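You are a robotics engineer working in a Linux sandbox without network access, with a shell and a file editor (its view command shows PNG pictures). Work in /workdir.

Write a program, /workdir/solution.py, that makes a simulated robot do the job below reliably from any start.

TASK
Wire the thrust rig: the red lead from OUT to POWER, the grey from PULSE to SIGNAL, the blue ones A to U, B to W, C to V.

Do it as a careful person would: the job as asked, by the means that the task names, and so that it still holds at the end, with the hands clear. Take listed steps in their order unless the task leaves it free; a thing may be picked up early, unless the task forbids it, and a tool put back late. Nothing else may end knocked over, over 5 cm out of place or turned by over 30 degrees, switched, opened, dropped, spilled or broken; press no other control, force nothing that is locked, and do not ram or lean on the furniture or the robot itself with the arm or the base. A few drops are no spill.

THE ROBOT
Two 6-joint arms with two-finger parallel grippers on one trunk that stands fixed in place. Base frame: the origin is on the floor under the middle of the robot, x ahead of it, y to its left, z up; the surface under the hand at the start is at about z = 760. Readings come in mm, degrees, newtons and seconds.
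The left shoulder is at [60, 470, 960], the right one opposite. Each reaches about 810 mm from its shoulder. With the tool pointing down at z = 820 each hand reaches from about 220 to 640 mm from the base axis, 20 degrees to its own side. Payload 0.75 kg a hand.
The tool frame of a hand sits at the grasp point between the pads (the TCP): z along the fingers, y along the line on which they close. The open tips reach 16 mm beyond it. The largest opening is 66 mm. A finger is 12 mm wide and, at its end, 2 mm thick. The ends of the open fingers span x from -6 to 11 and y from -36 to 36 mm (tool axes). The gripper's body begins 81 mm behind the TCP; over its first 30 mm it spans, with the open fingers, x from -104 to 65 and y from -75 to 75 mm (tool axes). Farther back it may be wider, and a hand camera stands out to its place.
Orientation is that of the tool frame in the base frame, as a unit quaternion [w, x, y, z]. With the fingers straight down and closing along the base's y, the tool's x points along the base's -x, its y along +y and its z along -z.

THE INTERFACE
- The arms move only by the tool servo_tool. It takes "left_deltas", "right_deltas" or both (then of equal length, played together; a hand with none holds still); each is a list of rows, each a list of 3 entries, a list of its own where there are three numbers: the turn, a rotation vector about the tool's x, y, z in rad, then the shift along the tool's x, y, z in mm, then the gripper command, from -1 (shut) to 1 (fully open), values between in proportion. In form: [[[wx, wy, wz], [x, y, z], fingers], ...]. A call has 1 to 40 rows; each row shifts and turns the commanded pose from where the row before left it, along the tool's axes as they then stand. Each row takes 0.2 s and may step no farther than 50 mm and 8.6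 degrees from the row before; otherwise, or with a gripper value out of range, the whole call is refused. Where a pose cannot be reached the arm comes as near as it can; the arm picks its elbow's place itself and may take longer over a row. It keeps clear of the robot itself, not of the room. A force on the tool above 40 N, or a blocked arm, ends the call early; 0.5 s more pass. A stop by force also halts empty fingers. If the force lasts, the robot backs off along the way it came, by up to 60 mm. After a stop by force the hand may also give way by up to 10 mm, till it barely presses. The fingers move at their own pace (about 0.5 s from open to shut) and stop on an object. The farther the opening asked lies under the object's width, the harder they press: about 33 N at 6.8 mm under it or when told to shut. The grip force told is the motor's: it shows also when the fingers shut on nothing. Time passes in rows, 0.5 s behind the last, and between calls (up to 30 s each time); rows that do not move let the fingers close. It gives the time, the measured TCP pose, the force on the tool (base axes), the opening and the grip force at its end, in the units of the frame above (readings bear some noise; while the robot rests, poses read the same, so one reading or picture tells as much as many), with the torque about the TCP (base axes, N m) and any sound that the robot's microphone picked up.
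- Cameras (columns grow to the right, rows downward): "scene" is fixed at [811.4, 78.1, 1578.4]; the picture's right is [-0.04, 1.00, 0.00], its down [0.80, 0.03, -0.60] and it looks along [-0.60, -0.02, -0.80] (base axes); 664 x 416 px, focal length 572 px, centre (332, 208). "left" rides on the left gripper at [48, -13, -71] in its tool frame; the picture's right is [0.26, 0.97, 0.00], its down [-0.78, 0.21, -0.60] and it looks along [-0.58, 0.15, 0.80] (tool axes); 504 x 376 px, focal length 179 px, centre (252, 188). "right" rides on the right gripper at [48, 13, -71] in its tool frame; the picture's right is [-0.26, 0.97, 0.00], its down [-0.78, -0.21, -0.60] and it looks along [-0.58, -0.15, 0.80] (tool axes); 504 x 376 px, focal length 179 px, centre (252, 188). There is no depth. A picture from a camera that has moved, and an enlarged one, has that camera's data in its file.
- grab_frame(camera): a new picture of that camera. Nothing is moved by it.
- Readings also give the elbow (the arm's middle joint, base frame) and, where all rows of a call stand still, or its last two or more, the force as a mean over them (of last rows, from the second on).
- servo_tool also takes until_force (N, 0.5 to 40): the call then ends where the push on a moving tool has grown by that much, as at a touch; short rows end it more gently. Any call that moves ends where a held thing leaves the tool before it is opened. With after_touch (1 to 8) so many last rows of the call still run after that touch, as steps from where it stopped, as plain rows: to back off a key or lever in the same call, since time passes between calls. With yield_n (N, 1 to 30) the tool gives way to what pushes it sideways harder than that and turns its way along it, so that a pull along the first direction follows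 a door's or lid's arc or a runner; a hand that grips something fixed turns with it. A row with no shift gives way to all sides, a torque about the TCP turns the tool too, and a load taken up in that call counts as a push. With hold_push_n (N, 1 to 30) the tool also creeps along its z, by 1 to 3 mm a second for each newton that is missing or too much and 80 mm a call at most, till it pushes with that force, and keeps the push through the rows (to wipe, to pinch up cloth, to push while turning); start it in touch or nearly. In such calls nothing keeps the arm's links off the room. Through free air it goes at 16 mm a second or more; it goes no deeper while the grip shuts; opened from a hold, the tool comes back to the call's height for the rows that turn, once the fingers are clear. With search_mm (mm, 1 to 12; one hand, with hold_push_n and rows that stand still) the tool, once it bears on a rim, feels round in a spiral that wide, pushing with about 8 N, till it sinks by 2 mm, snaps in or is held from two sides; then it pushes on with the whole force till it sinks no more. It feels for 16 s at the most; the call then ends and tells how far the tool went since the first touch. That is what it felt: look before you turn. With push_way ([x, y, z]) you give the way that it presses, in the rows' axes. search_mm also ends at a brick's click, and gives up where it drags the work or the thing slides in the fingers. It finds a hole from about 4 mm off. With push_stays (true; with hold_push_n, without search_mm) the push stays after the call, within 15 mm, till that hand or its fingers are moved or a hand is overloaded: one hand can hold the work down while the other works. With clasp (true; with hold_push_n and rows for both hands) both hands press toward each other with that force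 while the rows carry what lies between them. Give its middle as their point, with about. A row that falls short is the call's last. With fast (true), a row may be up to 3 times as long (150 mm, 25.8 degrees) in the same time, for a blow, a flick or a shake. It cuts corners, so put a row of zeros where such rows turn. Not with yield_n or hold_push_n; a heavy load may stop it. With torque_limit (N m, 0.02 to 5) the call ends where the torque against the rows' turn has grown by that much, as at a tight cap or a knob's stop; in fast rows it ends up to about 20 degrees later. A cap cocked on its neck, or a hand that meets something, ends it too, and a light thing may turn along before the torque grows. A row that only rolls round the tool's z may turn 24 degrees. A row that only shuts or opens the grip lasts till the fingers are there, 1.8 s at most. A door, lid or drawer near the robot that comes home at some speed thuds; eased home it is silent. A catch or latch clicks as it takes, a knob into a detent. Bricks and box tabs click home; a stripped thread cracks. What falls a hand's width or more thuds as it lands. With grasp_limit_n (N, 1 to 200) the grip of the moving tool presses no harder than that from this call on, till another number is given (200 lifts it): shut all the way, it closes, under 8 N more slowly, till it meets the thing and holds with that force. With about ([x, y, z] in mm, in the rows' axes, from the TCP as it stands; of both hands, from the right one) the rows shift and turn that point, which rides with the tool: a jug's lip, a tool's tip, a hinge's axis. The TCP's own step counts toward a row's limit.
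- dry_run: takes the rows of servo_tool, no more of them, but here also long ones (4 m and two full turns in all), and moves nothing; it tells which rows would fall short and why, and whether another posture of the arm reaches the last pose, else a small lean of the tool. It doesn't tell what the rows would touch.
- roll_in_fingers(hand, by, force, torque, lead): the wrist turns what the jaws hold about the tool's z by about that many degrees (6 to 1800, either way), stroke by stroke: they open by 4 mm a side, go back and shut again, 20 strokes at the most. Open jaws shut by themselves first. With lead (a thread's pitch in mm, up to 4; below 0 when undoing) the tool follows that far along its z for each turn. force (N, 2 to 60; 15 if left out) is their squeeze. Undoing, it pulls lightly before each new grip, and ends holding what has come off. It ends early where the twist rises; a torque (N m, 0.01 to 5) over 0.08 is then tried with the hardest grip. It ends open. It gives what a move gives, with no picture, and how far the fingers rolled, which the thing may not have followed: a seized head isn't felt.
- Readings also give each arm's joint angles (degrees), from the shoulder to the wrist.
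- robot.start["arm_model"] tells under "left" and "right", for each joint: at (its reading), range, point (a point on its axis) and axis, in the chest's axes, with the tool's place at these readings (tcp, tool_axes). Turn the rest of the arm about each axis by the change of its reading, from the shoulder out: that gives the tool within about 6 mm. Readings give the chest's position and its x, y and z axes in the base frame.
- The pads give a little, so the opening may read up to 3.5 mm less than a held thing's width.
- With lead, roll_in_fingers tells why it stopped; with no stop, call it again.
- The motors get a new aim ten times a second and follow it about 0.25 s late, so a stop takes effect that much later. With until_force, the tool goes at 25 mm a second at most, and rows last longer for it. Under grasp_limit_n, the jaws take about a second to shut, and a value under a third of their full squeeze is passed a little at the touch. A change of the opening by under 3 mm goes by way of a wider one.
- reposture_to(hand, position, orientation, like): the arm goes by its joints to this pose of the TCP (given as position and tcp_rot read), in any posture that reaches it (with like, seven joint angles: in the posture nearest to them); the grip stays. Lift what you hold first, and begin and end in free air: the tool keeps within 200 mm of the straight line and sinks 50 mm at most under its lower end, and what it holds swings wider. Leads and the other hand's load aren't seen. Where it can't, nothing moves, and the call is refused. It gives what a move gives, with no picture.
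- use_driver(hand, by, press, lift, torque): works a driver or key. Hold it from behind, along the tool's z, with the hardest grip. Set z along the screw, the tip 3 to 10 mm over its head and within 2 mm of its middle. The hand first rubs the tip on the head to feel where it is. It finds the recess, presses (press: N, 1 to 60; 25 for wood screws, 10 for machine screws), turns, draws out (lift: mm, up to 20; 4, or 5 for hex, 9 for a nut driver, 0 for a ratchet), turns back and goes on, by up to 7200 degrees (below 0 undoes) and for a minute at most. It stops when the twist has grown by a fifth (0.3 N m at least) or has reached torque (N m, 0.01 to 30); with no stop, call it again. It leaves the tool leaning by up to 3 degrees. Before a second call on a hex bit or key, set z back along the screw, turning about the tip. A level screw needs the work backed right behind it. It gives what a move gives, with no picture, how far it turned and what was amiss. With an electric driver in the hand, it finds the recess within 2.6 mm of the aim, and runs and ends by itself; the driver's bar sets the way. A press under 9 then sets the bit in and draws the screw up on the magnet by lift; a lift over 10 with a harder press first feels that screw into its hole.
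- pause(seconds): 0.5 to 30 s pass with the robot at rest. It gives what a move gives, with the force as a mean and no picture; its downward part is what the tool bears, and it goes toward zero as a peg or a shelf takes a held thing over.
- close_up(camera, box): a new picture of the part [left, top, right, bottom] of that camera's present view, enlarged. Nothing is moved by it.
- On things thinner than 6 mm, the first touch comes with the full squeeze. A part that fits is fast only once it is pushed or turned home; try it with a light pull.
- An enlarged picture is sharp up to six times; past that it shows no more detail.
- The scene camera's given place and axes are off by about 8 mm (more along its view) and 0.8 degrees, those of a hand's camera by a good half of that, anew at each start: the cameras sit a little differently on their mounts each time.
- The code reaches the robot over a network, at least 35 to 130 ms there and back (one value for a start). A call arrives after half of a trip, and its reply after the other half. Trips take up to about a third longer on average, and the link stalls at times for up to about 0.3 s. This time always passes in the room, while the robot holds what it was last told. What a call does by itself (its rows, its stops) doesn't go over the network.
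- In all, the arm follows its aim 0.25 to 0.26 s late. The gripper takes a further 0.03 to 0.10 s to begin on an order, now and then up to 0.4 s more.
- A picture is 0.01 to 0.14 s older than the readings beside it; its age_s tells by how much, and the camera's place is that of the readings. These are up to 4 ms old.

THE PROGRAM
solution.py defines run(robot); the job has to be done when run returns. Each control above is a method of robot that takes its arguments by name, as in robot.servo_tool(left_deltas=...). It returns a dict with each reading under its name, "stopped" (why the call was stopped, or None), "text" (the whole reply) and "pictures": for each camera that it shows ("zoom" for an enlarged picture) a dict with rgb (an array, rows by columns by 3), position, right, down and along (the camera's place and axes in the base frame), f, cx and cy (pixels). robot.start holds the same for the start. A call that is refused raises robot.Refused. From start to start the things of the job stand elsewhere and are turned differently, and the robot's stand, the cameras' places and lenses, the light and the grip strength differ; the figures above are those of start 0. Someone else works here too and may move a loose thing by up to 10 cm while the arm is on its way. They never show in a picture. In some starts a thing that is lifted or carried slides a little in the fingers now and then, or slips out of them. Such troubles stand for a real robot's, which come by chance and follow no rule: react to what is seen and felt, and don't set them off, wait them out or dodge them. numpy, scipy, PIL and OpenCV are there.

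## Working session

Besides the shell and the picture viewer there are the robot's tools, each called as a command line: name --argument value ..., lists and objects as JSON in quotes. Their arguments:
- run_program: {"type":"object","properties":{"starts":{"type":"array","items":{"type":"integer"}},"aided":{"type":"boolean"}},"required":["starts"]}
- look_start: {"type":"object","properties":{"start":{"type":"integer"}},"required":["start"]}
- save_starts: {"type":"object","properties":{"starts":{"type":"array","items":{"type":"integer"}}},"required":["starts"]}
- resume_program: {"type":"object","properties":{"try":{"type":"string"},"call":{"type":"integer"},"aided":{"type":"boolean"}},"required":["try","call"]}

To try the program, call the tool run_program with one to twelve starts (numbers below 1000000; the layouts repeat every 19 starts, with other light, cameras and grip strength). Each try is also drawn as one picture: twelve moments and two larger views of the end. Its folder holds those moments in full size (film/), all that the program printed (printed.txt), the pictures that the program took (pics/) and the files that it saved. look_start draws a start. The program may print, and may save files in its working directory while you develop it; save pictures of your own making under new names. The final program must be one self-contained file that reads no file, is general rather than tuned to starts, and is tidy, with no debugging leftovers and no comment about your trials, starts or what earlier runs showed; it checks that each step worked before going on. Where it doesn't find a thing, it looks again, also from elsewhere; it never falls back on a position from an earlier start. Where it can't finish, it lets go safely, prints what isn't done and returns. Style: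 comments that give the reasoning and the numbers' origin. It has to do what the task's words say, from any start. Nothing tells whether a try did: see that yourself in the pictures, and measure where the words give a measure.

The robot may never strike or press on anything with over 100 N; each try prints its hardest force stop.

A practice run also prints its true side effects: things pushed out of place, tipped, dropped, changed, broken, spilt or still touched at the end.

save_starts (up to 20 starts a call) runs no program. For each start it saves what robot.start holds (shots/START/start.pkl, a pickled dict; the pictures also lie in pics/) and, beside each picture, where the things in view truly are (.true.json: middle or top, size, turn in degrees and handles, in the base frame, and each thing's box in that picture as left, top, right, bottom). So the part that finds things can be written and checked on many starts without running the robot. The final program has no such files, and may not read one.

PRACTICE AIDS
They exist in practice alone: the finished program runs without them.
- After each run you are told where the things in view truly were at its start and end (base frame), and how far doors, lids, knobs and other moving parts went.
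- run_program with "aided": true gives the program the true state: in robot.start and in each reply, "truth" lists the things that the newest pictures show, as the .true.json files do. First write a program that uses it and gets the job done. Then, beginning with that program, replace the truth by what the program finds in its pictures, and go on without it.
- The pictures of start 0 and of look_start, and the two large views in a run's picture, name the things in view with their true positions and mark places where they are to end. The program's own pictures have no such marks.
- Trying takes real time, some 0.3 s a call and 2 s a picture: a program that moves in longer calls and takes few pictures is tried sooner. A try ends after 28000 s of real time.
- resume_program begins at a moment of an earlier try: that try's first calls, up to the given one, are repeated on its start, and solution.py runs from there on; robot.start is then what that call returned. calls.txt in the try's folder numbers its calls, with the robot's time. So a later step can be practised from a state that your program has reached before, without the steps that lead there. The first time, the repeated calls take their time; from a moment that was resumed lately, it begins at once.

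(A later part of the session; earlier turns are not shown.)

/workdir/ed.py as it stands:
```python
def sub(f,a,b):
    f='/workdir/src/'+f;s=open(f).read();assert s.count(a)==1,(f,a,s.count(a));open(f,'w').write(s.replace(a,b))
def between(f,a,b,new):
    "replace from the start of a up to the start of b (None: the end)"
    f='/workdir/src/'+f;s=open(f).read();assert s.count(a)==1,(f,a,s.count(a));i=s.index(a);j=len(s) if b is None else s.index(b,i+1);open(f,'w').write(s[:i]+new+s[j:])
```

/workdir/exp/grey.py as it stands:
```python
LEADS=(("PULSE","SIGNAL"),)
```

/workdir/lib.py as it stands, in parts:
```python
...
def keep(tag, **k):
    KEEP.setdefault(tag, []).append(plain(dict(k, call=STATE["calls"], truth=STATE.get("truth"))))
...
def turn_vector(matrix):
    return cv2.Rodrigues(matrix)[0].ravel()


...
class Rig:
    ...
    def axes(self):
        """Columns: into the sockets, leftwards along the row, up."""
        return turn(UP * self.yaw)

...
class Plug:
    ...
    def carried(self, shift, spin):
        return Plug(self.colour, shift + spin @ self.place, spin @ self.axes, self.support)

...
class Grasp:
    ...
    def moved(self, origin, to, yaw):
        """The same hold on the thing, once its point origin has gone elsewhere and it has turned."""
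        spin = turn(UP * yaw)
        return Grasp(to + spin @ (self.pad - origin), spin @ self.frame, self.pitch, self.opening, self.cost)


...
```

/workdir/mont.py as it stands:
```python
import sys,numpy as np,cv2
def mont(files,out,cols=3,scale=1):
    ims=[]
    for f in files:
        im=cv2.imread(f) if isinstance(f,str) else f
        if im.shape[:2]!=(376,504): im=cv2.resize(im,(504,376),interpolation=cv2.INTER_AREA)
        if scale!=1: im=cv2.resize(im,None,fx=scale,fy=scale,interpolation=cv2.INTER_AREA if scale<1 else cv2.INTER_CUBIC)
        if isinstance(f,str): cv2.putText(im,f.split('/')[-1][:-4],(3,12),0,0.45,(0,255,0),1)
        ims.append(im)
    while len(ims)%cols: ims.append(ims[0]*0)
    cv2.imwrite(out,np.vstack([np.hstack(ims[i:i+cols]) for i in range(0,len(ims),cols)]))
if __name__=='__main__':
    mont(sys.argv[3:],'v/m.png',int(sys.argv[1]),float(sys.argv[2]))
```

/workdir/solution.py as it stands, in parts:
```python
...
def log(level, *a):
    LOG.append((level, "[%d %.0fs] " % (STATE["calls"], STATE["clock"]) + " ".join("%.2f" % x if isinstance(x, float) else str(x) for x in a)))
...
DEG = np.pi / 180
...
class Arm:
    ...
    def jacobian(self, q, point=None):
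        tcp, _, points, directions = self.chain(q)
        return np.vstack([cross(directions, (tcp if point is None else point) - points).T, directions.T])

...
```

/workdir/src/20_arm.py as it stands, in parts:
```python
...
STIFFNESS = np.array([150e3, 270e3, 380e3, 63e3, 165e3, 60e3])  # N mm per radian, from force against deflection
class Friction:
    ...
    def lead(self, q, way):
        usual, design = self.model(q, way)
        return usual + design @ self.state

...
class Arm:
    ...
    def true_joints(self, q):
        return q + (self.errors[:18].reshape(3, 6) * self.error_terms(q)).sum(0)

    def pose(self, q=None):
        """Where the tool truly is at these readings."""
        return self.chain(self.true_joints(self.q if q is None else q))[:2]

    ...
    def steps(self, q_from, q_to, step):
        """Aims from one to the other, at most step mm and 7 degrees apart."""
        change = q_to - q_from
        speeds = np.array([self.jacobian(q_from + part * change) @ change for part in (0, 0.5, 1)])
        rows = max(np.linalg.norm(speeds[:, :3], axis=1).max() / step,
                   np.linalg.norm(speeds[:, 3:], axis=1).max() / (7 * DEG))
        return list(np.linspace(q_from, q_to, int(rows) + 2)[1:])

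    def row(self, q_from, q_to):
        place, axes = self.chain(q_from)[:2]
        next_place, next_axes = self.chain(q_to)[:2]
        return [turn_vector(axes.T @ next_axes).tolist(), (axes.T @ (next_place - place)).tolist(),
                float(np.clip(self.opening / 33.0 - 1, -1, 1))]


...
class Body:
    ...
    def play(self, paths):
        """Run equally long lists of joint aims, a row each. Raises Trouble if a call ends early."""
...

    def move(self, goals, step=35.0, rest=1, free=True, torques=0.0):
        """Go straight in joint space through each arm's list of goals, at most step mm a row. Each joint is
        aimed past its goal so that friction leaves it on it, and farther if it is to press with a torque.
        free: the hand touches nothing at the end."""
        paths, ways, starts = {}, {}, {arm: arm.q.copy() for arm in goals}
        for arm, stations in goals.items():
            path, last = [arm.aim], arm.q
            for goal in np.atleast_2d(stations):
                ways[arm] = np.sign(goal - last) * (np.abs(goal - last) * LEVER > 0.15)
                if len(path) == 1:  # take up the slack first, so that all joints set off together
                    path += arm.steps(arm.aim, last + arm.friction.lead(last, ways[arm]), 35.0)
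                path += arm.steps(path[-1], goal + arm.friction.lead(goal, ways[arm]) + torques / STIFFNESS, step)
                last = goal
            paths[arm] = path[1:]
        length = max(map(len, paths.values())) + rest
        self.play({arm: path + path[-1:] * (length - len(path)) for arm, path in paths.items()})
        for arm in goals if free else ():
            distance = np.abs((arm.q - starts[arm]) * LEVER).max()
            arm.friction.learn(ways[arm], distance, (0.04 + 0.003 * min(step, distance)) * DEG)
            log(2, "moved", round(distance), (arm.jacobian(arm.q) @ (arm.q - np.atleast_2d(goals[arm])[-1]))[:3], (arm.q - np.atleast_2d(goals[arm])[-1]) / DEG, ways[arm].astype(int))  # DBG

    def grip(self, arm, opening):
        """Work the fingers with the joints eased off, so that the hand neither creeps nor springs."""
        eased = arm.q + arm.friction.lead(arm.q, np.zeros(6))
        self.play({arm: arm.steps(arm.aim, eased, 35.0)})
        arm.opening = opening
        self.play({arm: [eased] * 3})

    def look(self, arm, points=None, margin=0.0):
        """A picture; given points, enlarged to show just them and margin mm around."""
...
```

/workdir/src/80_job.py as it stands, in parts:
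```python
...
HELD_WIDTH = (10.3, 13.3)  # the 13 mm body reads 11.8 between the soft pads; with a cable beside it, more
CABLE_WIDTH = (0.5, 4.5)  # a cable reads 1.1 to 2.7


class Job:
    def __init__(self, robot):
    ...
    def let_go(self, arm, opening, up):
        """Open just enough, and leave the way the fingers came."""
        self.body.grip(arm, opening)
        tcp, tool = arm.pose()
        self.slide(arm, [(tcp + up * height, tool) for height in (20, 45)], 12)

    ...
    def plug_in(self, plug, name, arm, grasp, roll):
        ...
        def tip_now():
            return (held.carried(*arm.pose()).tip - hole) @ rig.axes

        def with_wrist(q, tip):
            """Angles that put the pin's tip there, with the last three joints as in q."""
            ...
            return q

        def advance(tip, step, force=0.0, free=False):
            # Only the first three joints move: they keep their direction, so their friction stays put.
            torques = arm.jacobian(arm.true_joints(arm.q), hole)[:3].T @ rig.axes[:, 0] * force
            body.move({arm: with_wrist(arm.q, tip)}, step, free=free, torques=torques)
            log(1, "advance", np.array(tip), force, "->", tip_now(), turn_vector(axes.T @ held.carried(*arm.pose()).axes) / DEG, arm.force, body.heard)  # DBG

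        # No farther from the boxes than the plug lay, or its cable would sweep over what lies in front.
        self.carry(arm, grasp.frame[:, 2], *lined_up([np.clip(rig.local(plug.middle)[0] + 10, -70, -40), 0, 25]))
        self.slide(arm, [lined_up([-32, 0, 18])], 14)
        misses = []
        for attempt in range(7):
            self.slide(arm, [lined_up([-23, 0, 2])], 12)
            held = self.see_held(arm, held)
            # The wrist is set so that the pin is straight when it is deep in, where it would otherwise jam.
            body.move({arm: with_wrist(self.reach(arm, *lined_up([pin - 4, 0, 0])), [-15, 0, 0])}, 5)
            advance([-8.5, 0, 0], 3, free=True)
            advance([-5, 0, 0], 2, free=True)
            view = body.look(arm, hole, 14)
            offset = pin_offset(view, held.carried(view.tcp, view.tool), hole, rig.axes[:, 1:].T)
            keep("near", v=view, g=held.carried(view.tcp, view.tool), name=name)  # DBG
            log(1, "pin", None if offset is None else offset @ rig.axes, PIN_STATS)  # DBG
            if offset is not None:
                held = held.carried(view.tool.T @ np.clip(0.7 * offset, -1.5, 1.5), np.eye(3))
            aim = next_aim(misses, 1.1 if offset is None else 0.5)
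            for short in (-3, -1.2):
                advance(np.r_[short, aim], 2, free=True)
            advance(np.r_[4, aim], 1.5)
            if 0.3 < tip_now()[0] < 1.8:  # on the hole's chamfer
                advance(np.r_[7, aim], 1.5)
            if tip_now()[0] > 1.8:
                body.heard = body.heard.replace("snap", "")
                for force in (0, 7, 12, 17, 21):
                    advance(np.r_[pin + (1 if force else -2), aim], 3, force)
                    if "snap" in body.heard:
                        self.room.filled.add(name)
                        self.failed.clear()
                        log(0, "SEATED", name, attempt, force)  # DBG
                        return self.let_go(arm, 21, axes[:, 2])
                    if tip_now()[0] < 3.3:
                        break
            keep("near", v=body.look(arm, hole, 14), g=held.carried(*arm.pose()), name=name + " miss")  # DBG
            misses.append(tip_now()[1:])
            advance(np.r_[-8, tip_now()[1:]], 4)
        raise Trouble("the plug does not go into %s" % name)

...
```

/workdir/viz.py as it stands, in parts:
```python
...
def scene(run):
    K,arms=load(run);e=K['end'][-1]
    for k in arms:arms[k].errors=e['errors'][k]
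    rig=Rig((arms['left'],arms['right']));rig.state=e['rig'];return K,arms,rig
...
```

```bash
cd /workdir && python3 build.py dbg; python3 lg.py '019*'; cat > raw.py <<'E'
import sys
from viz import *
run,side,a,b=sys.argv[1],sys.argv[2],int(sys.argv[3]),int(sys.argv[4])
K,arms,rig=scene('runs/'+run);arm=arms[side]
L={int(l.split()[1][1:]):l for l in open('runs/%s/log.txt'%run) if ' advance ' in l}
for r in K['raw']:
    if a<=r['call']<=b:
        d=r[side];aim,q,W,l0=d[:6],d[6:12],d[12:18]*[1,1,1,1e3,1e3,1e3],d[18:]
        tau=-arm.jacobian(q).T@W/1e3
        s=L.get(r['call'],'').split('advance')[-1].split('] [')[0].replace('  ',' ').replace('  ',' ')
        print(r['call'],((aim-q-l0)/DEG).round(1),tau.round(1),W[:3].round(),s,r['heard'] or '','STOP' if r['short'] else '')
E
python3 raw.py 019_start40 left 130 215
```

```text
019_start39 82:lay-PULSE 119:SIGNAL(-161,341)+ 167:PULSE(-89,246)+ END 273s real 751 

019_start40 82:lay-PULSE 119:SIGNAL(-162,338) <166 row 12 (left hand): FORCE> 196:SIGNAL(-22,41)+ 246:PULSE(-91,249) <268 row 10 (left hand): FORCE> 298:PULSE(-25,157)+try1 END 430s real 1273 

019_start47 82:lay-PULSE 119:SIGNAL(-162,340) <143 row 18 (left hand): FORCE> 173:lay-PULSE 210:SIGNAL(-167,340) <243 row 10 (left hand): FORCE> 272:PULSE(-95,250)+ <322 a grey plug unseen> <347 unclear SIGNAL>**** {447 GIVEN UP [('PULSE', 'SIGNAL')]} END 575s real 1614 

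131 [-0.1  1.  -0.6  0.1  0.4 -0. ] [ 0.2 -1.3 -5.6 -0.1 -3.3  0. ] [-13.  15.   3.]   
132 [-0.   1.2 -0.6 -0.3 -0.1  0.3] [ 0.3 -1.2 -5.5 -0.1 -3.5  0. ] [-12.  15.   3.]  [-8.5 0. 0. ] 0.00 -> [-8.21 0.28 0.91  
133 [-0.1  0.9 -0.4 -0.2 -0.   0.4] [-0.1 -1.4 -5.8 -0.3 -3.4  0. ] [-14.  16.   3.]  [-5 0 0] 0.00 -> [-5.19 -1.18 -0.43  
135 [-0.1  1.  -0.5 -0.1 -0.1  0.3] [ 0.1 -0.1 -3.3 -0.  -2.2  0. ] [-9. 10.  3.]  [-3. 0. 0.] 0.00 -> [-3.16 -0.02 -0.21  
136 [-0.2  1.  -0.5 -0.1 -0.1  0.1] [-0.1 -1.4 -5.6 -0.2 -3.3  0. ] [-13.  15.   2.]  [-1.2 0. 0. ] 0.00 -> [-1.94 -0.38 -0.2   
137 [-0.3  1.1 -0.4 -0.3 -0.4 -0.1] [-1.4  2.6 -0.1 -0.2 -1.   0. ] [-6.  3.  7.]  [4. 0. 0.] 0.00 -> [ 1.71 -1.04 -0.14  
138 [-0.5  1.2 -0.5 -0.2 -0.9 -0.1] [-0.7 -1.  -7.7 -0.4 -4.9 -0. ] [-21.  22.   6.]  [7. 0. 0.] 0.00 -> [ 1.81 -1.29 -0.14  
139 [-1.   1.5 -1.2 -0.3 -0.8 -0.8] [-2.3  1.2 -7.3 -0.8 -5.5 -0.1] [-25.  22.  11.]  [12.5 0. 0. ] 0 -> [ 1.73 -2.19 -1.08  
141 [ 0.2 -1.6  0.3  0.  -0.1 -0.2] [-0.2 -2.1  3.   0.1  3.   0. ] [ 11. -13.  -9.]  [-8. -2.19 -1.08] 0.00 -> [-9.29 0.89 -8.14  
142 [ 0.3 -1.3  0.  -0.5 -0.1  0.6] [ 0.  -0.2  5.1  0.2  3.2 -0. ] [ 13. -16.  -6.]   
144 [-0.3  1.3 -0.4  0.4 -0.  -0.2] [-0.  -1.8 -5.8 -0.  -3.4  0.1] [-13.  15.   2.]   
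145 [-0.1  1.2 -0.4  0.1 -0.1 -0.2] [ 0.1 -1.1 -5.4 -0.  -3.7  0. ] [-12.  14.   4.]  [-8.5 0. 0. ] 0.00 -> [-7.78 1.77 -0.19  
146 [-0.1  1.3 -0.5 -0.1  0.1 -0.1] [-0.3 -2.1 -6.3 -0.3 -3.7 -0.1] [-15.  16.   2.]  [-5 0 0] 0.00 -> [-4.47 0.82 0.26  
148 [-0.2  1.   0.1  0.  -0.5 -0. ] [-0.1 -2.1 -6.  -0.2 -3.5 -0. ] [-14.  15.   1.]  [-3. 0. 0.] 0.00 -> [-2.69 -0.9 -0.08  
149 [-0.3  1.1 -0.2  0.  -0.1  0. ] [ 0.  -1.4 -5.6 -0.1 -3.5  0. ] [-13.  15.   2.]  [-1.2 0. 0. ] 0.00 -> [-2.1 -1.08 -0.18  
150 [-0.5  1.2 -0.3  0.  -0.2 -0.4] [-0.6  1.  -2.2 -0.3 -2.1 -0.1] [-8.  7.  5.]  [4. 0. 0.] 0.00 -> [ 1.36 -0.99 -0.8   
151 [-0.7  1.3 -0.5 -0.  -0.5 -0.3] [-1.3 -0.2 -6.  -0.4 -4.3 -0. ] [-18.  17.   6.]  [7. 0. 0.] 0.00 -> [ 1.61 -1.16 -0.76  
153 [ 0.1 -1.2  0.   0.3  0.3 -0.6] [-0.  -0.8  5.   0.2  3.8  0. ] [ 15. -18.  -7.]  [-8. -1.16 -0.76] 0.00 -> [-8.42 -0.84 -2.35  
154 [ 0.2 -1.4  0.4 -0.1 -0.2  0.2] [-0.2 -0.1  5.4  0.1  3.6 -0. ] [ 14. -17.  -6.]   
156 [-0.2  1.5 -0.9 -0.   0.6 -0.3] [ 0.1 -2.  -6.1  0.  -3.6  0. ] [-13.  16.   2.]   
157 [-0.1  1.3 -0.5  0.1 -0.1 -0.1] [-0.7 -0.6 -4.8 -0.2 -3.5  0. ] [-13.  13.   4.]  [-8.5 0. 0. ] 0.00 -> [-8.06 0.91 -0.32  
158 [-0.2  1.3 -0.5 -0.1  0.   0. ] [ 0.2 -1.7 -5.5 -0.1 -3.4 -0. ] [-12.  15.   2.]  [-5 0 0] 0.00 -> [-5.15 -0.5 0.2   
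160 [-0.4 -0.  -0.3  0.4 -0.1 -0.4] [ 0.2 -1.7 -1.8 -0.1 -0.9 -0. ] [-2.  2. -2.]  [-3. 0. 0.2] 0.00 -> [-3.12 -1.1 0.99  
161 [-0.2  1.2 -0.5  0.  -0.   0.1] [-0.4 -1.4 -5.4 -0.2 -3.6 -0. ] [-13.  14.   3.]  [-1.2 0. 0.2] 0.00 -> [-1.6 0.38 -1.19  
162 [-0.3  1.2 -0.1  0.1 -0.4 -0.5] [-0.6  1.8 -0.  -0.3 -0.8 -0.1] [-3.  2.  5.]  [4. 0. 0.2] 0.00 -> [ 4.19 -0.42 0.77  
163 [-0.6  1.4 -0.5 -0.  -0.8 -0.2] [-1.5 -0.4 -7.2 -0.4 -5.   0. ] [-22.  21.   6.]  [12.5 0. 0.2] 0 -> [ 8. -0.58 0.21  
164 [-1.8  1.4 -1.  -0.9 -0.9 -0.5] [-5.3 -2.3 -9.  -1.6 -6.  -0. ] [-29.  19.   5.]  [15.5 0. 0.2] 7 -> [ 9.54 -0.67 -0.1   
165 [-2.6  1.2 -1.  -1.6 -1.4  0.1] [ 0.2  0.5 -0.8  0.1 -0.6 -0. ] [-4.  4.  2.]   STOP
166 [-2.6  1.2 -1.  -1.6 -1.5  0.1] [ 0.3 -0.4 -1.3  0.  -0.6 -0.1] [-3.  4.  0.]   
167 [ 5.6 -3.7 14.6 -2.1 -8.6  7.3] [-0.4 -4.6 -7.6 -0.2 -4.1  0.1] [-15.  16.  -3.]   STOP
168 [ 5.6 -3.8 14.7 -2.2 -8.7  7.4] [-0.6 -4.  -7.2 -0.3 -4.   0.1] [-15.  16.  -1.]   
169 [-0.  -0.1  0.5 -0.1 -0.7  0. ] [-0.6 -8.3 -8.5 -0.3 -3.7  0.1] [-12.  12. -10.]   
170 [ 0.2 -0.1  0.8  0.1 -0.8 -0.2] [-0.3 -5.6 -5.1 -0.3 -2.1 -0. ] [-6.  6. -7.]   
171 [ 0.3 -0.6  0.8  0.4 -0.3 -0.1] [ 0.3 -4.4 -2.8  0.1 -0.5  0. ] [-1.  1. -8.]   
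172 [ 0.3 -0.7 -0.2  0.3  0.7  0. ] [ 0.2  0.6  5.6 -0.   4.5 -0. ] [ 19. -12.   1.]   
177 [-0.  -0.9  0.4 -0.2  0.2 -0. ] [-0.3  0.2  4.2 -0.1  2.5 -0.1] [13. -4.  2.]   
182 [ 0.8 -0.4  0.5 -0.2  0.3  0.8] [-0.   0.3  4.3  0.1  2.8  0. ] [11. -7.  2.]   
187 [-0.3  1.5 -0.5 -0.3 -0.4 -0.1] [ 1.  -0.7 -4.3 -0.6 -2.6 -0. ] [-4. 12. -4.]   
192 [-0.   1.2 -1.1  0.3  0.5 -0. ] [-0.5 -1.5 -5.1  0.4 -2.9 -0. ] [-14.  12.  -5.]   
197 [ 0.1  0.9  1.  -0.8 -0.6  0.4] [ 0.2  3.   2.7  0.2  0.7 -0.1] [ 3. -3.  5.]   
199 [ 0.1  1.1 -0.5 -0.1  0.1  0.2] [ 1.6 -0.5 -4.7 -0.2 -3.1 -0.1] [-9. 14.  4.]   
201 [ 0.1  1.  -0.3 -0.  -0.3 -0. ] [ 1.3  0.1 -4.3 -0.3 -2.8 -0.1] [-10.  14.   5.]   
202 [ 0.  -0.  -0.   0.   0.1 -0. ] [-0.2  0.4  2.8  0.3  1.4  0. ] [ 7. -8. -2.]   
203 [ 0.   0.  -0.1  0.   0.1 -0.1] [-0.4  1.2  3.2  0.2  1.5 -0. ] [ 6. -8. -0.]   
204 [ 0.2 -1.2  0.2 -0.5 -0.3  0.3] [-0.7 -0.8  4.6  0.2  2.7 -0.1] [ 12. -16.  -6.]   
205 [-0.4  1.2 -0.5  0.6 -0.  -0.8] [ 0.7 -1.4 -5.5 -0.1 -3.   0. ] [-10.  15.   1.]   
206 [-0.2  1.3 -0.6  0.3 -0.2 -0.6] [ 0.  -1.  -5.3 -0.3 -3.4  0. ] [-11.  14.   3.]   
207 [-0.2  1.4 -0.6 -0.  -0.1 -0.5] [-0.1 -1.  -5.1 -0.5 -3.3 -0.1] [-12.  13.   4.]   
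209 [-0.2  1.3 -0.5  0.1  0.1 -0.4] [ 0.6 -1.1 -5.6 -0.1 -3.3  0. ] [-12.  16.   3.]   
210 [-0.3  1.1 -0.4  0.2 -0.2 -0. ] [ 0.4 -0.6 -5.  -0.3 -3.5 -0.1] [-12.  14.   4.]  [-8.5 0. 0. ] 0.00 -> [-8.59 0.23 -1.01  
211 [-0.1  1.2 -0.3  0.1  0.  -0.1] [ 0.7 -0.9 -5.2 -0.2 -3.2 -0. ] [-12.  16.   3.]  [-5 0 0] 0.00 -> [-3.75 0.25 -0.02  
213 [-0.2  1.2 -0.2  0.  -0.3 -0.1] [ 0.  -1.2 -5.5 -0.3 -3.3 -0. ] [-13.  15.   3.]  [-3. 0. 0.] 0.00 -> [-2.86 0.02 0.28  
214 [-0.1  1.2 -0.6 -0.   0.   0.1] [ 0.  -1.8 -5.9 -0.3 -3.5  0. ] [-13.  15.   2.]  [-1.2 0. 0. ] 0.00 -> [-1.36 1.13 -1.32  
215 [-0.3  1.2 -0.2  0.2 -0.3 -0.2] [ 0.5 -0.7 -5.9 -0.2 -3.7 -0. ] [-15.  18.   4.]  [4. 0. 0.] 0.00 -> [ 3.86 -0.5 0.57  
```

```bash
cd /workdir; cat src/40_plug.py; cat nv.py; python3 nv.py held,near 018_start39 595 645
```

```text
# ---------------------------------------------------------------------------------------------------
# Plugs in pictures
# ---------------------------------------------------------------------------------------------------

# A plug, measured in enlarged pictures. Its frame sits in the middle of the shoulder that comes to lie
# against the box, x along the pin. Behind the square body a round boot leads into the cable.
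BODY_LENGTH = 25.0
BODY_HALF = 6.5
BOOT_LENGTH = 9.0
PIN_LENGTH = {"red": 10.5, "grey": 14.5, "blue": 12.5}
PIN_RADIUS = {"red": 3.0, "grey": 1.8, "blue": 2.0}


def plug_solids(length=BODY_LENGTH, half=BODY_HALF, rounding=1.3, boot=BOOT_LENGTH, thick=4.5, thin=2.9):
    """Corner points of the plug's two convex parts, the body and the boot."""
    signs = np.array(list(itertools.product((-1, 1), repeat=3)))
    body = [signs * (np.array([length / 2, half, half]) - rounding * (1 - way)) for way in unit(signs[1:] + 1)]
    around = np.arange(12) * 30 * DEG
    rims = [np.column_stack([np.full(12, x), radius * np.cos(around), radius * np.sin(around)])
            for x, radius in ((-length, thick), (-length - boot, thin))]
    return np.vstack(body) - [length / 2, 0, 0], np.vstack(rims)


SOLIDS = plug_solids()


def ramp(value, zero, one):
    return np.clip((value - zero) / (one - zero), 0, 1)


def likeness(rgb, colour):
    """From 0 to 1, how much each pixel looks like a lead of this colour. Ratios of the channels are used
    since exposure varies: blue to red is about 0.55 on the wood, 1.05 on grey and over 2 on blue."""
    r, g, b = np.moveaxis(np.log(np.asarray(rgb, np.float32) + 8), -1, 0)
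    if colour == "red":
        return ramp(r - g, 0.45, 0.7) * ramp(g - b, 0.55, 0.35)
    if colour == "blue":
        return ramp(b - r, 0.3, 0.55) * ramp(b - g, 0.1, 0.25)
    return (ramp(b - r, -0.33, -0.17) * ramp(b - r, 0.42, 0.28) * ramp(np.abs(g - (r + b) / 2), 0.2, 0.1)
            * ramp(g, np.log(55), np.log(85)))


class Plug:
    """A plug's pose. support is the share of its outline that the pictures bore out."""

    def __init__(self, colour, place, axes, support=0.0):
        self.colour, self.place, self.axes, self.support = colour, np.array(place, float), np.array(axes), support
        self.socket = self.mate = self.cable = None
        self.traced = False

    def at(self, along):
        return self.place + np.multiply.outer(along, self.axes[:, 0])

    @property
    def middle(self):
        return self.at(-BODY_LENGTH / 2)

    @property
    def tip(self):
        return self.at(PIN_LENGTH[self.colour])

    @property
    def tail(self):
        return self.at(-BODY_LENGTH - BOOT_LENGTH)

    @property
    def heading(self):
        return np.arctan2(self.axes[1, 0], self.axes[0, 0])

    def carried(self, shift, spin):
        return Plug(self.colour, shift + spin @ self.place, spin @ self.axes, self.support)

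    def distance(self, points):
        """Roughly how far points are from the plug. Height counts little, as the views leave it unsure."""
        beyond = np.abs((points - self.place) @ self.axes + [16, 0, 0]) - [16, BODY_HALF, BODY_HALF]
        return np.linalg.norm(np.maximum(beyond, 0) * [1, 1, 0.3], axis=-1)

    def outline(self, view):
        """Points every millimetre along the silhouette in a view, and its outward normals in the picture."""
        solids = [solid @ self.axes.T + self.place for solid in SOLIDS]
        hulls = []
        for solid in solids:
            corners = solid[cv2.convexHull(view.project(solid).astype(np.float32), returnPoints=False).ravel()]
            pixels = view.project(corners)
            sides = np.roll(pixels, -1, 0) - pixels
            hulls.append((corners, pixels, np.linalg.norm(sides, axis=1), unit(sides[:, ::-1] * [1, -1])))
        scale = view.f / max((self.middle - view.place) @ view.axes[:, 2], 10.0)
        points, normals = [], []
        for (corners, _, lengths, outwards), (_, other, _, other_outwards) in zip(hulls, hulls[::-1]):
            ends = np.cumsum(lengths)
            marks = np.arange(scale / 2, min(ends[-1], 200 * scale), scale)
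            side = np.searchsorted(ends, marks)
            back = ((ends[side] - marks) / lengths[side])[:, None]
            along = back * corners[side] + (1 - back) * np.roll(corners, -1, 0)[side]
            free = ((view.project(along)[:, None] - other) * other_outwards).sum(2).max(1) > 0.7 * scale
            points.append(along[free])
            normals.append(outwards[side][free])
        return np.vstack(points), np.vstack(normals), scale


def find_edges(view, colour, points, normals, scale, reach):
    """For each outline point, how many mm outwards the plug's colour ends, and how clearly (0 to 1)."""
    steps = np.arange(-reach - 1.2, reach + 1.21, 0.15)
    pixels = view.project(points)[:, None] + normals[:, None] * (steps * scale)[:, None]
    along = normals[:, None, ::-1] * [1, -1] * 0.35 * scale
    seen = np.mean([cv2.remap(view.rgb, (pixels + k * along).astype(np.float32), None, cv2.INTER_LINEAR,
                              borderMode=cv2.BORDER_REPLICATE) for k in (-1, 0, 1)], 0)
    seen = ndimage.gaussian_filter1d(seen, 1.5, axis=1)
    like = likeness(seen, colour)
    change = np.linalg.norm(np.sqrt(seen[:, 10:-6]) - np.sqrt(seen[:, 6:-10]), axis=2)
    inner, outer = np.maximum(like[:, :-16], like[:, 3:-13]), like[:, 16:]
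    strength = change * inner * (1 - (0.6 if colour == "grey" else 0.9) * outer)
    steps = steps[8:-8]
    best = (strength * np.exp(-0.5 * (steps / reach) ** 2)).argmax(1)
    rows = np.arange(len(best))
    near = np.clip(best[:, None] + np.arange(-3, 4), 0, len(steps) - 1)
    weights = strength[rows[:, None], near] ** 2 + 1e-9
    clear = ramp(strength[rows, best], 0.15, 0.6) * view.inside(pixels[:, len(steps) // 2], 3)
    return (steps[near] * weights).sum(1) / weights.sum(1), clear


def fit_plug(guess, views, spread, reaches=(4, 3, 2, 1.5, 1, 1), hidden=None):
    """Pull a plug's outline onto the edges in the views. spread tells how far the guess may be off: along
    the plug's axes at its middle (mm), then about them (degrees). hidden(view, points) marks covered points."""
    plug = Plug(guess.colour, guess.place, guess.axes)
    stiffness = 1 / (np.array(spread) * ([1] * 3 + [DEG] * 3)) ** 2
    for reach in reaches:
        moved = np.r_[guess.axes.T @ (plug.middle - guess.middle), turn_vector(guess.axes.T @ plug.axes)]
        normal, pull, borne = np.diag(stiffness), -stiffness * moved, []
        for view in views:
            points, normals, scale = plug.outline(view)
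            shown = view.inside(view.project(points), 3)
            if hidden:
                shown &= ~hidden(view, points)
            if shown.sum() < 8:
                continue
            points, normals = points[shown], normals[shown]
            offsets, clear = find_edges(view, plug.colour, points, normals, scale, reach)
            slopes = np.column_stack([((view.project(points + 0.1 * axis) - view.project(points)) * normals).sum(1)
                                      for axis in guess.axes.T]) / (0.1 * scale)
            jac = np.hstack([slopes, cross((points - plug.middle) @ guess.axes, slopes)])
            weights = clear / (1 + (offsets / (0.35 * reach)) ** 2) / 0.5 ** 2
            normal += (jac.T * weights) @ jac
            pull = pull + (jac.T * weights) @ offsets
            borne.extend(clear * (np.abs(offsets) < 0.6))
        step = np.linalg.solve(normal, pull)
        middle = plug.middle + guess.axes @ step[:3]
        plug.axes = turn(guess.axes @ step[3:]) @ plug.axes
        plug.place = middle + plug.axes[:, 0] * BODY_LENGTH / 2
        plug.support = float(np.sum(borne) / max(len(borne), 30))
    return plug


def lying_plug(colour, middle, heading):
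    axes = turn(UP * heading)
    return Plug(colour, middle + axes[:, 0] * BODY_LENGTH / 2, axes)


def outside_gap(view, points):
    """Which points near a held plug a finger may hide. The camera sits to one side and looks through the
    gap, which widens from the pads to about 21 mm at 35 mm behind the TCP."""
    eye, local = (view.place - view.tcp) @ view.tool, (points - view.tcp) @ view.tool
    passing = eye[1] + (local[:, 1] - eye[1]) * (-35 - eye[2]) / (local[:, 2] - eye[2])
    return (np.sign(eye[1]) * passing > 10.5) | (np.sign(eye[1]) * local[:, 1] > 5)


def fit_held(view, guess):
    """Where a plug now sits in the fingers. It can only tip or slide between the pads, and a fit that allows
    much of that has to be borne out clearly better than one that allows little."""
    fits = [fit_plug(guess, [view], spread, reaches, outside_gap) for spread, reaches in (
        ([0.5, 0.7, 0.5, 0.5, 4, 0.5], (2.5, 2, 1.5, 1, 1)), ([3, 0.7, 1.5, 0.5, 12, 0.7], (6, 5, 4, 3, 2, 1.5, 1, 1)))]
    plug = fits[fits[1].support > fits[0].support + 0.08]
    # Seen from one side only, the outline comes out 0.3 mm too near and 0.4 mm too high, as seated plugs show.
    return plug.carried(plug.axes @ [0, 0.3 * view.arm.sign, -0.4], np.eye(3))


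def pin_offset(view, plug, hole, face):
    """How far a held plug's pin is from where it is thought to be, from its silhouette on the socket's ring;
    None where too little of it shows. face: the two directions in the box's front."""
    steps = np.arange(-7.5, 7.6, 0.25)
    flat = np.stack(np.meshgrid(steps, steps), -1).reshape(-1, 2)
    radii = np.linalg.norm(flat, axis=1)
    points = hole + flat[(radii > PIN_RADIUS[plug.colour] + 1.5) & (radii < RING_RADIUS - 0.7)] @ face
    seen = view.sample(points[None])[0]
    eye = (view.place - plug.tip) @ plug.axes
    rays = unit(points - view.place) @ plug.axes
    between_fingers = (np.abs((points - plug.tip) @ plug.axes[:, 1]) < 5.5) & ~outside_gap(view, points)
    over_body = eye[2] - rays[:, 2] / rays[:, 0] * (eye[0] + PIN_LENGTH[plug.colour]) > BODY_HALF
    shown = between_fingers & over_body
    above = shown & ((points - hole) @ plug.axes[:, 2] > 0)
    if above.sum() < 50:
        return None
    ring = np.median(seen[above], 0)
    # Shade only dims the ring a little; the metal has another hue, or mirrors the dark box.
    other = np.maximum(ramp(np.linalg.norm(unit(seen) - unit(ring), axis=1), 0.1, 0.25),
                       ramp(seen.sum(1) / ring.sum(), 0.65, 0.45))[shown]
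    rays, radius = rays[shown], PIN_RADIUS[plug.colour]
    shifts = np.array(list(itertools.product([0], np.arange(-3, 3.1, 0.15), np.arange(-3, 3.1, 0.2))))
    ends = shifts - [radius + 0.3, 0, 0] - eye  # the middle of the pin's rounded end
    along_ray = ends @ rays.T
    back = np.minimum((along_ray * rays[:, 0] - ends[:, :1]) / (1 - rays[:, 0] ** 2), 0)
    gaps = (ends ** 2).sum(1)[:, None] + 2 * back * ends[:, :1] + back ** 2 - (along_ray + back * rays[:, 0]) ** 2
    outside = np.sqrt(np.maximum(gaps, 0)) - radius
    area = ramp(outside, 0.15, -0.15) @ (2 * other - 1) * 0.25 ** 2
    spill = (np.abs(outside - 0.9) < 0.5) @ other * 0.25 ** 2
    best = np.argmax(area - spill - 0.1 * (shifts ** 2).sum(1))
    PIN_STATS[:] = area[best], spill[best]  # DBG
    return plug.axes @ shifts[best] if area[best] > 3 + 2 * spill[best] else None
"""nv.py tag[,tag] run from to [run from to ...]: kept close views"""
import sys
from viz import *
A=sys.argv[2:];ims=[]
for run,a,b in zip(A[::3],A[1::3],A[2::3]):
    K,arms,rig=scene('runs/'+run)
    for h in sorted([h for t in sys.argv[1].split(',') for h in K.get(t,[]) if int(a)<=h['call']<=int(b)],key=lambda h:h['call']):
        v=h['v'];im=draw(v,h.get('g'),h.get('f'),h.get('s'))
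        for u in v.project(h['pts']) if 'pts' in h else ():cv2.circle(im,tuple(u.round().astype(int)),2,(0,255,0),-1)
        if 'name' in h:cv2.drawMarker(im,tuple(v.project(rig.socket(h['name'].split()[0])).round().astype(int)),(0,0,255),0,9)
        im=np.ascontiguousarray(im[::-1,::-1]);cv2.putText(im,'%s %d %s'%(run[9:],h['call'],h.get('name','')),(4,24),0,.8,(0,255,0),2);ims.append(im)
mont(ims[:12],'v/m.png',min(len(ims),4 if len(ims)>6 else 3),.7 if len(ims)>6 else .85)
```

View /workdir/v/m.png

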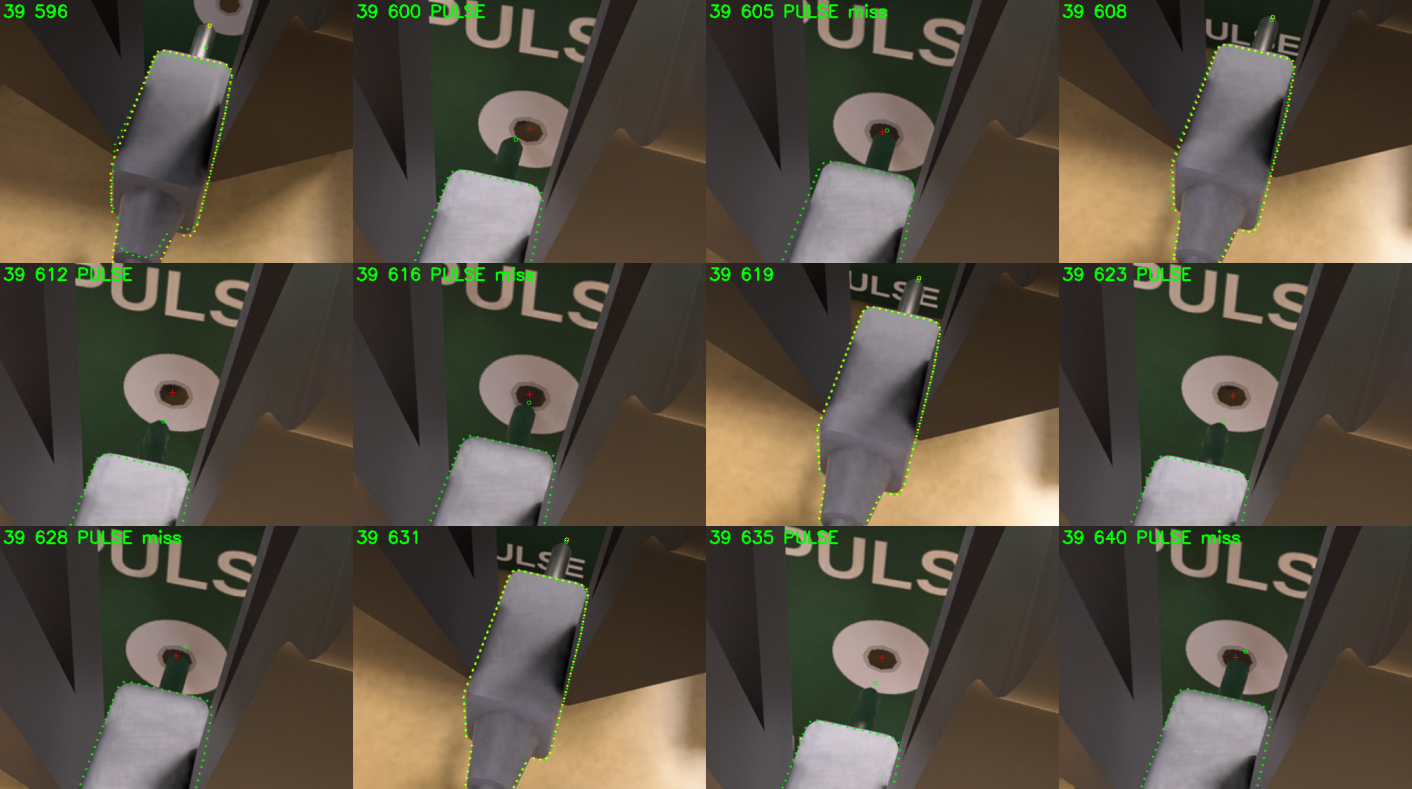

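```bash
cd /workdir && cat > ist.py <<'E'
"""ist.py glob...: statistics of insertion attempts"""
import sys,re,glob,numpy as np
np.set_printoptions(precision=2,suppress=True,linewidth=200)
R=[]
for d in sorted(sum([glob.glob('runs/'+a) for a in sys.argv[1:]],[])):
    for l in open(d+'/log.txt'):
        g=[[float(x) for x in s.split()] for s in re.findall(r'\[([-\d. e]*)\]',l)]
        if ' PLUG ' in l:name=l.split()[4];side='left' if ' left ' in l else 'right';n=0
        elif '] held ' in l:R.append(dict(run=d,name=name,side=side,n=n,pin=None,adv=[],held=g[0],ok=0));n+=1
        elif '] pin ' in l and 'None' not in l:R[-1]['pin']=g[0][1:]
        elif ' advance ' in l:R[-1]['adv'].append(g)
        elif 'SEATED' in l:R[-1]['ok']=1;R[-1]['force']=l.split()[-1]
col=lambda n:'red' if n in('OUT','POWER') else 'grey' if n in('PULSE','SIGNAL') else 'blue'
import collections
for c,s in(('red','left'),('grey','left'),('grey','right'),('blue','left'),('blue','right')):
    S=[r for r in R if col(r['name'])==c and r['side']==s and len(r['adv'])>4]
    if not S:continue
    for r in S:
        r['in']=max(a[1][0] for a in r['adv'])>5.5;r['pre']=[a for a in r['adv'] if -2<a[0][0]<0][-1]
    f=[r for r in S if r['n']==0];P=np.array([r['pin'] for r in f if r['pin']])
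    E=np.array([[a[1][1:] for a in r['adv'] if a[1][0]>2.5][0] for r in f if r['in']])
    pre=np.array([np.subtract(r['pre'][1],r['pre'][0]) for r in S])
    print(c,s,'first',sum(r['in'] for r in f),'/',len(f),'later',sum(r['in'] for r in S if r['n']),'/',len(S)-len(f),'pin n',len(P),P.mean(0),P.std(0),'entry',E.mean(0),E.std(0),'pre',pre.mean(0),pre.std(0),dict(collections.Counter(r.get('force') for r in S if r['in'])))
    print('   miss pre',[(round(r['pre'][1][1],1),round(r['pre'][1][2],1),r['pin'] and round(r['pin'][1],1)) for r in f if not r['in']])
E
python3 ist.py '018*'; python3 ist.py '017*' | grep -v miss
```

```text
red left first 22 / 24 later 2 / 2 pin n 20 [-0.16  0.05] [0.17 0.29] entry [-0.08  0.11] [0.24 0.26] pre [-0.1  -0.11 -0.22] [0.63 0.59 0.43] {'7': 15, '12': 9}
   miss pre [(0.7, -0.7, None), (-0.2, -0.9, -0.4)]
grey left first 22 / 38 later 12 / 28 pin n 36 [-0.08 -0.55] [0.37 0.44] entry [-0.14  0.24] [0.32 0.43] pre [-0.03 -0.   -0.1 ] [0.66 0.61 0.62] {'12': 9, '17': 5, None: 10, '7': 6, '21': 4}
   miss pre [(0.7, -0.3, -0.8), (0.4, -0.3, 0.0), (-2.0, -0.2, -0.4), (-0.3, 0.2, -0.2), (-0.5, 0.2, -0.4), (-0.5, -0.1, -1.0), (-0.1, -0.3, None), (-0.7, -0.4, -0.8), (-0.7, -0.6, -1.0), (0.4, -1.2, -0.8), (0.1, 0.4, -0.8), (-0.7, 0.4, -0.0), (1.4, -0.3, -0.7), (-0.2, -0.7, -0.9), (-0.0, -0.3, -1.2), (0.0, -0.3, -0.6)]
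blue left first 2 / 2 later 0 / 0 pin n 2 [-0.17 -0.68] [0.19 0.12] entry [0.07 0.05] [0.09 0.4 ] pre [-0.13  0.41 -0.29] [0.04 0.77 0.4 ] {'17': 1, '12': 1}
   miss pre []
blue right first 64 / 74 later 10 / 12 pin n 69 [ 0.18 -0.22] [0.33 0.35] entry [0.13 0.  ] [0.37 0.38] pre [-0.06 -0.18 -0.03] [0.61 0.65 0.57] {'12': 28, '7': 17, '17': 19, None: 3, '21': 7}
   miss pre [(1.2, 0.3, 0.4), (0.1, 0.5, None), (-1.0, 0.8, None), (-0.2, -0.3, 0.6), (-0.4, 0.2, -0.6), (-0.2, -0.2, -0.2), (-0.5, -0.3, -0.0), (-0.5, 0.6, -0.6), (-1.1, -0.5, -0.2), (-0.0, -0.4, -0.6)]
red left first 18 / 19 later 1 / 1 pin n 12 [0.33 0.23] [0.76 0.72] entry [-0.1   0.02] [0.34 0.52] pre [-0.1  -0.11  0.04] [0.44 0.61 0.51] {'7': 14, '12': 5}
grey left first 17 / 22 later 5 / 9 pin n 18 [ 0.29 -0.03] [0.28 0.83] entry [-0.18 -0.37] [0.47 0.78] pre [-0.14 -0.   -0.14] [0.51 0.92 0.51] {'12': 9, '7': 8, '17': 3, None: 2}
blue left first 5 / 5 later 0 / 0 pin n 4 [-0.03 -0.4 ] [0.42 0.54] entry [-0.27 -0.06] [0.26 0.21] pre [0.01 0.02 0.01] [0.38 0.68 0.21] {'12': 3, '17': 1, None: 1}
blue right first 50 / 62 later 7 / 37 pin n 51 [-0.25  0.04] [0.53 1.15] entry [ 0.03 -0.1 ] [0.35 0.43] pre [-0.18 -0.17 -0.17] [0.64 0.73 0.65] {'12': 23, None: 5, '7': 19, '17': 9, '21': 1}
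```

```bash
cd /workdir && cat > /tmp/q.py <<'E'
import sys;sys.path.insert(0,'/workdir')
from viz import *
K,arms,rig=scene('runs/019_start40');arm=arms['left']
V={h['call']:h['v'] for t in('near','held','hover') for h in K[t]}
R={r['call']:r for r in K['raw']}
for c in list(range(142,163))+list(range(199,204)):
    if c in R:d=R[c]['left'];print(c,'aim',(d[:6]/DEG).round(2),'q',(d[6:12]/DEG).round(2),'l0',(d[18:]/DEG).round(1))
    elif c in V:print(c,'   view',' '*37,(V[c].q/DEG).round(2))
E
python3 /tmp/q.py
```

```text
142 aim [ 53.03  38.66  82.13 -12.76  39.    67.17] q [ 52.75  40.4   82.01 -12.19  39.    66.6 ] l0 [-0.  -0.4  0.1 -0.   0.1  0. ]
143    view                                       [ 52.77  40.38  82.16 -12.33  38.83  66.81]
144 aim [50.59 43.3  75.08 -4.8  46.31 56.57] q [50.8  42.63 75.68 -4.9  46.08 56.6 ] l0 [ 0.1 -0.6 -0.2 -0.3  0.2  0.2]
145 aim [50.06 44.04 73.77 -5.17 46.19 56.88] q [50.12 43.35 74.42 -4.99 46.23 56.8 ] l0 [ 0.  -0.6 -0.2 -0.3  0.1  0.3]
146 aim [49.92 44.44 73.06 -5.26 46.32 57.07] q [49.92 43.67 73.82 -4.89 46.12 56.9 ] l0 [ 0.1 -0.5 -0.2 -0.3  0.1  0.3]
147    view                                       [49.96 43.68 73.87 -4.98 46.07 56.98]
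148 aim [49.83 44.57 72.75 -5.17 46.23 57.17] q [49.91 44.1  72.89 -4.9  46.59 56.9 ] l0 [ 0.1 -0.5 -0.3 -0.3  0.1  0.3]
149 aim [49.68 44.72 72.44 -5.18 46.65 57.17] q [49.89 44.22 72.69 -4.9  46.69 56.9 ] l0 [ 0.1 -0.6 -0.1 -0.3  0.1  0.3]
150 aim [49.24 45.21 71.58 -5.2  46.74 57.18] q [49.65 44.69 71.91 -4.91 46.91 57.3 ] l0 [ 0.1 -0.6 -0.  -0.3  0.   0.3]
151 aim [49.05 45.57 70.9  -5.21 46.96 57.58] q [49.66 44.89 71.43 -4.91 47.43 57.6 ] l0 [ 0.1 -0.6 -0.  -0.3  0.   0.3]
152    view                                       [49.67 44.91 71.46 -4.97 47.37 57.68]
153 aim [50.59 42.18 73.23 -5.18 47.48 57.86] q [50.43 44.06 73.21 -5.19 47.12 58.2 ] l0 [ 0.1 -0.6 -0.  -0.3  0.   0.3]
154 aim [52.01 39.14 79.28 -7.14 42.47 61.44] q [51.78 41.11 78.9  -6.81 42.6  61.  ] l0 [ 0.  -0.6 -0.  -0.2  0.   0.2]
155    view                                       [51.78 41.18 78.82 -6.89 42.62 61.1 ]
156 aim [50.12 43.64 74.08 -2.78 47.78 54.97] q [50.25 42.87 74.99 -2.59 47.1  55.1 ] l0 [ 0.  -0.7  0.  -0.2  0.1  0.2]
157 aim [49.6  44.3  72.89 -2.91 47.36 55.3 ] q [49.67 43.62 73.63 -2.71 47.22 55.2 ] l0 [ 0.1 -0.6 -0.2 -0.3  0.3  0.2]
158 aim [49.42 44.64 72.26 -3.03 47.47 55.39] q [49.52 43.95 72.97 -2.59 47.2  55.2 ] l0 [ 0.1 -0.6 -0.2 -0.3  0.3  0.2]
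159    view                                       [49.57 44.04 72.9  -2.64 47.19 55.33]
160 aim [49.23 43.34 72.07 -2.93 47.45 55.4 ] q [49.51 44.   72.59 -3.   47.29 55.6 ] l0 [ 0.1 -0.6 -0.2 -0.3  0.3  0.2]
161 aim [49.1  44.87 71.81 -3.3  47.54 55.76] q [49.31 44.3  72.44 -3.   47.33 55.5 ] l0 [ 0.  -0.6 -0.1 -0.3  0.2  0.2]
162 aim [48.73 45.3  70.92 -3.31 47.57 55.68] q [48.99 44.79 71.18 -3.1  47.69 56.  ] l0 [ 0.  -0.7 -0.1 -0.3  0.2  0.2]
199 aim [ 53.22  39.58  83.92 -26.39  32.38  76.73] q [ 52.62  39.1   83.87 -25.89  32.44  75.9 ] l0 [ 0.5 -0.6  0.6 -0.4 -0.1  0.7]
200    view                                       [ 52.63  39.2   83.8  -26.03  32.43  76.06]
201 aim [ 53.37  41.86  82.93 -27.21  31.7   78.01] q [ 52.81  41.61  82.5  -26.9   31.9   77.4 ] l0 [ 0.5 -0.7  0.7 -0.3  0.1  0.6]
202 aim [ 53.28  40.91  83.22 -27.16  31.97  78.02] q [ 52.8   41.62  82.51 -26.9   31.8   77.4 ] l0 [ 0.5 -0.7  0.7 -0.3  0.1  0.6]
203 aim [ 53.28  40.91  83.22 -27.16  31.97  78.02] q [ 52.8   41.6   82.56 -26.9   31.77  77.5 ] l0 [ 0.5 -0.7  0.7 -0.3  0.1  0.6]
```

```bash
cd /workdir && python3 - <<'E'
from ed import *
sub('20_arm.py','''    def move(self, goals, step=35.0, rest=1, free=True, torques=0.0):
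        """Go straight in joint space through each arm's list of goals, at most step mm a row. Each joint is
        aimed past its goal so that friction leaves it on it, and farther if it is to press with a torque.
        free: the hand touches nothing at the end."""''','''    def move(self, goals, step=35.0, rest=1, free=True):
        """Go straight in joint space through each arm's list of goals, at most step mm a row. Each joint is
        aimed past its goal so that friction leaves it on it. free: the hand touches nothing at the end."""''')
sub('20_arm.py'," + torques / STIFFNESS, step)",", step)")
sub('20_arm.py','''    def grip(self, arm, opening):''','''    def press(self, arm, point, force):
        """Push at a point with a force. The robot stops at a reading of 40 N, and half of that would be the
        friction of shoulder and elbow if they moved. So they only hold, and the wrist does the pushing."""
        torques = arm.jacobian(arm.true_joints(arm.q), point)[:3].T @ force
        eased, loaded = (arm.q + arm.friction.lead(arm.q, np.sign(torques) * [1, 0, -0.3, 1, 1, 1]) + part * torques / STIFFNESS
                         for part in (0.4, 1))
        self.play({arm: arm.steps(arm.aim, eased, 12.0) + arm.steps(eased, loaded, 7.0) + [loaded]})

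    def grip(self, arm, opening):''')
between('80_job.py','''        def advance(tip, step, force=0.0, free=False):''','''        # No farther from the boxes''','''        def advance(tips, step, free=False):
            # Only the first three joints move: they keep their direction, so their friction stays put.
            body.move({arm: [with_wrist(arm.q, tip) for tip in np.atleast_2d(tips)]}, step, free=free)
            log(1, "advance", np.atleast_2d(tips)[-1], 0, "->", tip_now(), turn_vector(axes.T @ held.carried(*arm.pose()).axes) / DEG, arm.force, "wiggle" * (np.ndim(tips) > 1))  # DBG

''')
between('80_job.py','''            advance(np.r_[4, aim], 1.5)''','''            keep("near", v=body.look(arm, hole, 14), g=held.carried(*arm.pose())''','''            advance(np.r_[4, aim], 1.5)
            stubbed = tip_now()[1:]
            if tip_now()[0] < 2.8:  # pushed to all sides in turn, a pin that is on the hole's chamfer slides in
                advance([np.r_[6, aim + aside] for aside in WIGGLE], 2.5)
            if tip_now()[0] > 1.8:
                advance(np.r_[8, aim], 2)
            if tip_now()[0] > 4.2:
                body.heard = body.heard.replace("snap", "")
                advance(np.r_[pin - 1, aim], 3)
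                for force in PRESS_FORCES:
                    body.press(arm, hole, force * rig.axes[:, 0])
                    log(1, "advance", np.r_[pin + 1, aim], force, "->", tip_now(), turn_vector(axes.T @ held.carried(*arm.pose()).axes) / DEG, arm.force, body.heard)  # DBG
                    if "snap" in body.heard:
                        self.room.filled.add(name)
                        self.failed.clear()
                        log(0, "SEATED", name, attempt, force)  # DBG
                        return self.let_go(arm, 21, axes[:, 2])
''')
sub('80_job.py',"misses.append(tip_now()[1:])","misses.append(stubbed)")
sub('80_job.py',"np.clip(0.7 * offset, -1.5, 1.5)","np.clip(0.9 * offset, -2, 2)")
sub('80_job.py','''CABLE_WIDTH = (0.5, 4.5)  # a cable reads 1.1 to 2.7
''','''CABLE_WIDTH = (0.5, 4.5)  # a cable reads 1.1 to 2.7
PRESS_FORCES = (17, 22, 26, 29, 31, 31)  # a plug snaps home at 15 to 25 N
WIGGLE = ((0, 1), (0, 3), (3.5, 1.5), (3.5, -1), (0, -2.5), (-3.5, -1), (-3.5, 1.5), (0, 1))  # about 1 N a mm
''')
E
python3 build.py exp/grey.py; grep -n "def plug_in" -A70 src/80_job.py | tail -45 | cut -c1-130 | grep -v DBG | head -30
```

```text
296-
297-        # No farther from the boxes than the plug lay, or its cable would sweep over what lies in front.
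298-        self.carry(arm, grasp.frame[:, 2], *lined_up([np.clip(rig.local(plug.middle)[0] + 10, -70, -40), 0, 25]))
299-        self.slide(arm, [lined_up([-32, 0, 18])], 14)
300-        misses = []
301-        for attempt in range(7):
302-            self.slide(arm, [lined_up([-23, 0, 2])], 12)
303-            held = self.see_held(arm, held)
304-            # The wrist is set so that the pin is straight when it is deep in, where it would otherwise jam.
305-            body.move({arm: with_wrist(self.reach(arm, *lined_up([pin - 4, 0, 0])), [-15, 0, 0])}, 5)
306-            advance([-8.5, 0, 0], 3, free=True)
307-            advance([-5, 0, 0], 2, free=True)
308-            view = body.look(arm, hole, 14)
309-            offset = pin_offset(view, held.carried(view.tcp, view.tool), hole, rig.axes[:, 1:].T)
312-            if offset is not None:
313-                held = held.carried(view.tool.T @ np.clip(0.9 * offset, -2, 2), np.eye(3))
314-            aim = next_aim(misses, 1.1 if offset is None else 0.5)
315-            for short in (-3, -1.2):
316-                advance(np.r_[short, aim], 2, free=True)
317-            advance(np.r_[4, aim], 1.5)
318-            stubbed = tip_now()[1:]
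319-            if tip_now()[0] < 2.8:  # pushed to all sides in turn, a pin that is on the hole's chamfer slides in
320-                advance([np.r_[6, aim + aside] for aside in WIGGLE], 2.5)
321-            if tip_now()[0] > 1.8:
322-                advance(np.r_[8, aim], 2)
323-            if tip_now()[0] > 4.2:
324-                body.heard = body.heard.replace("snap", "")
325-                advance(np.r_[pin - 1, aim], 3)
326-                for force in PRESS_FORCES:
327-                    body.press(arm, hole, force * rig.axes[:, 0])
```

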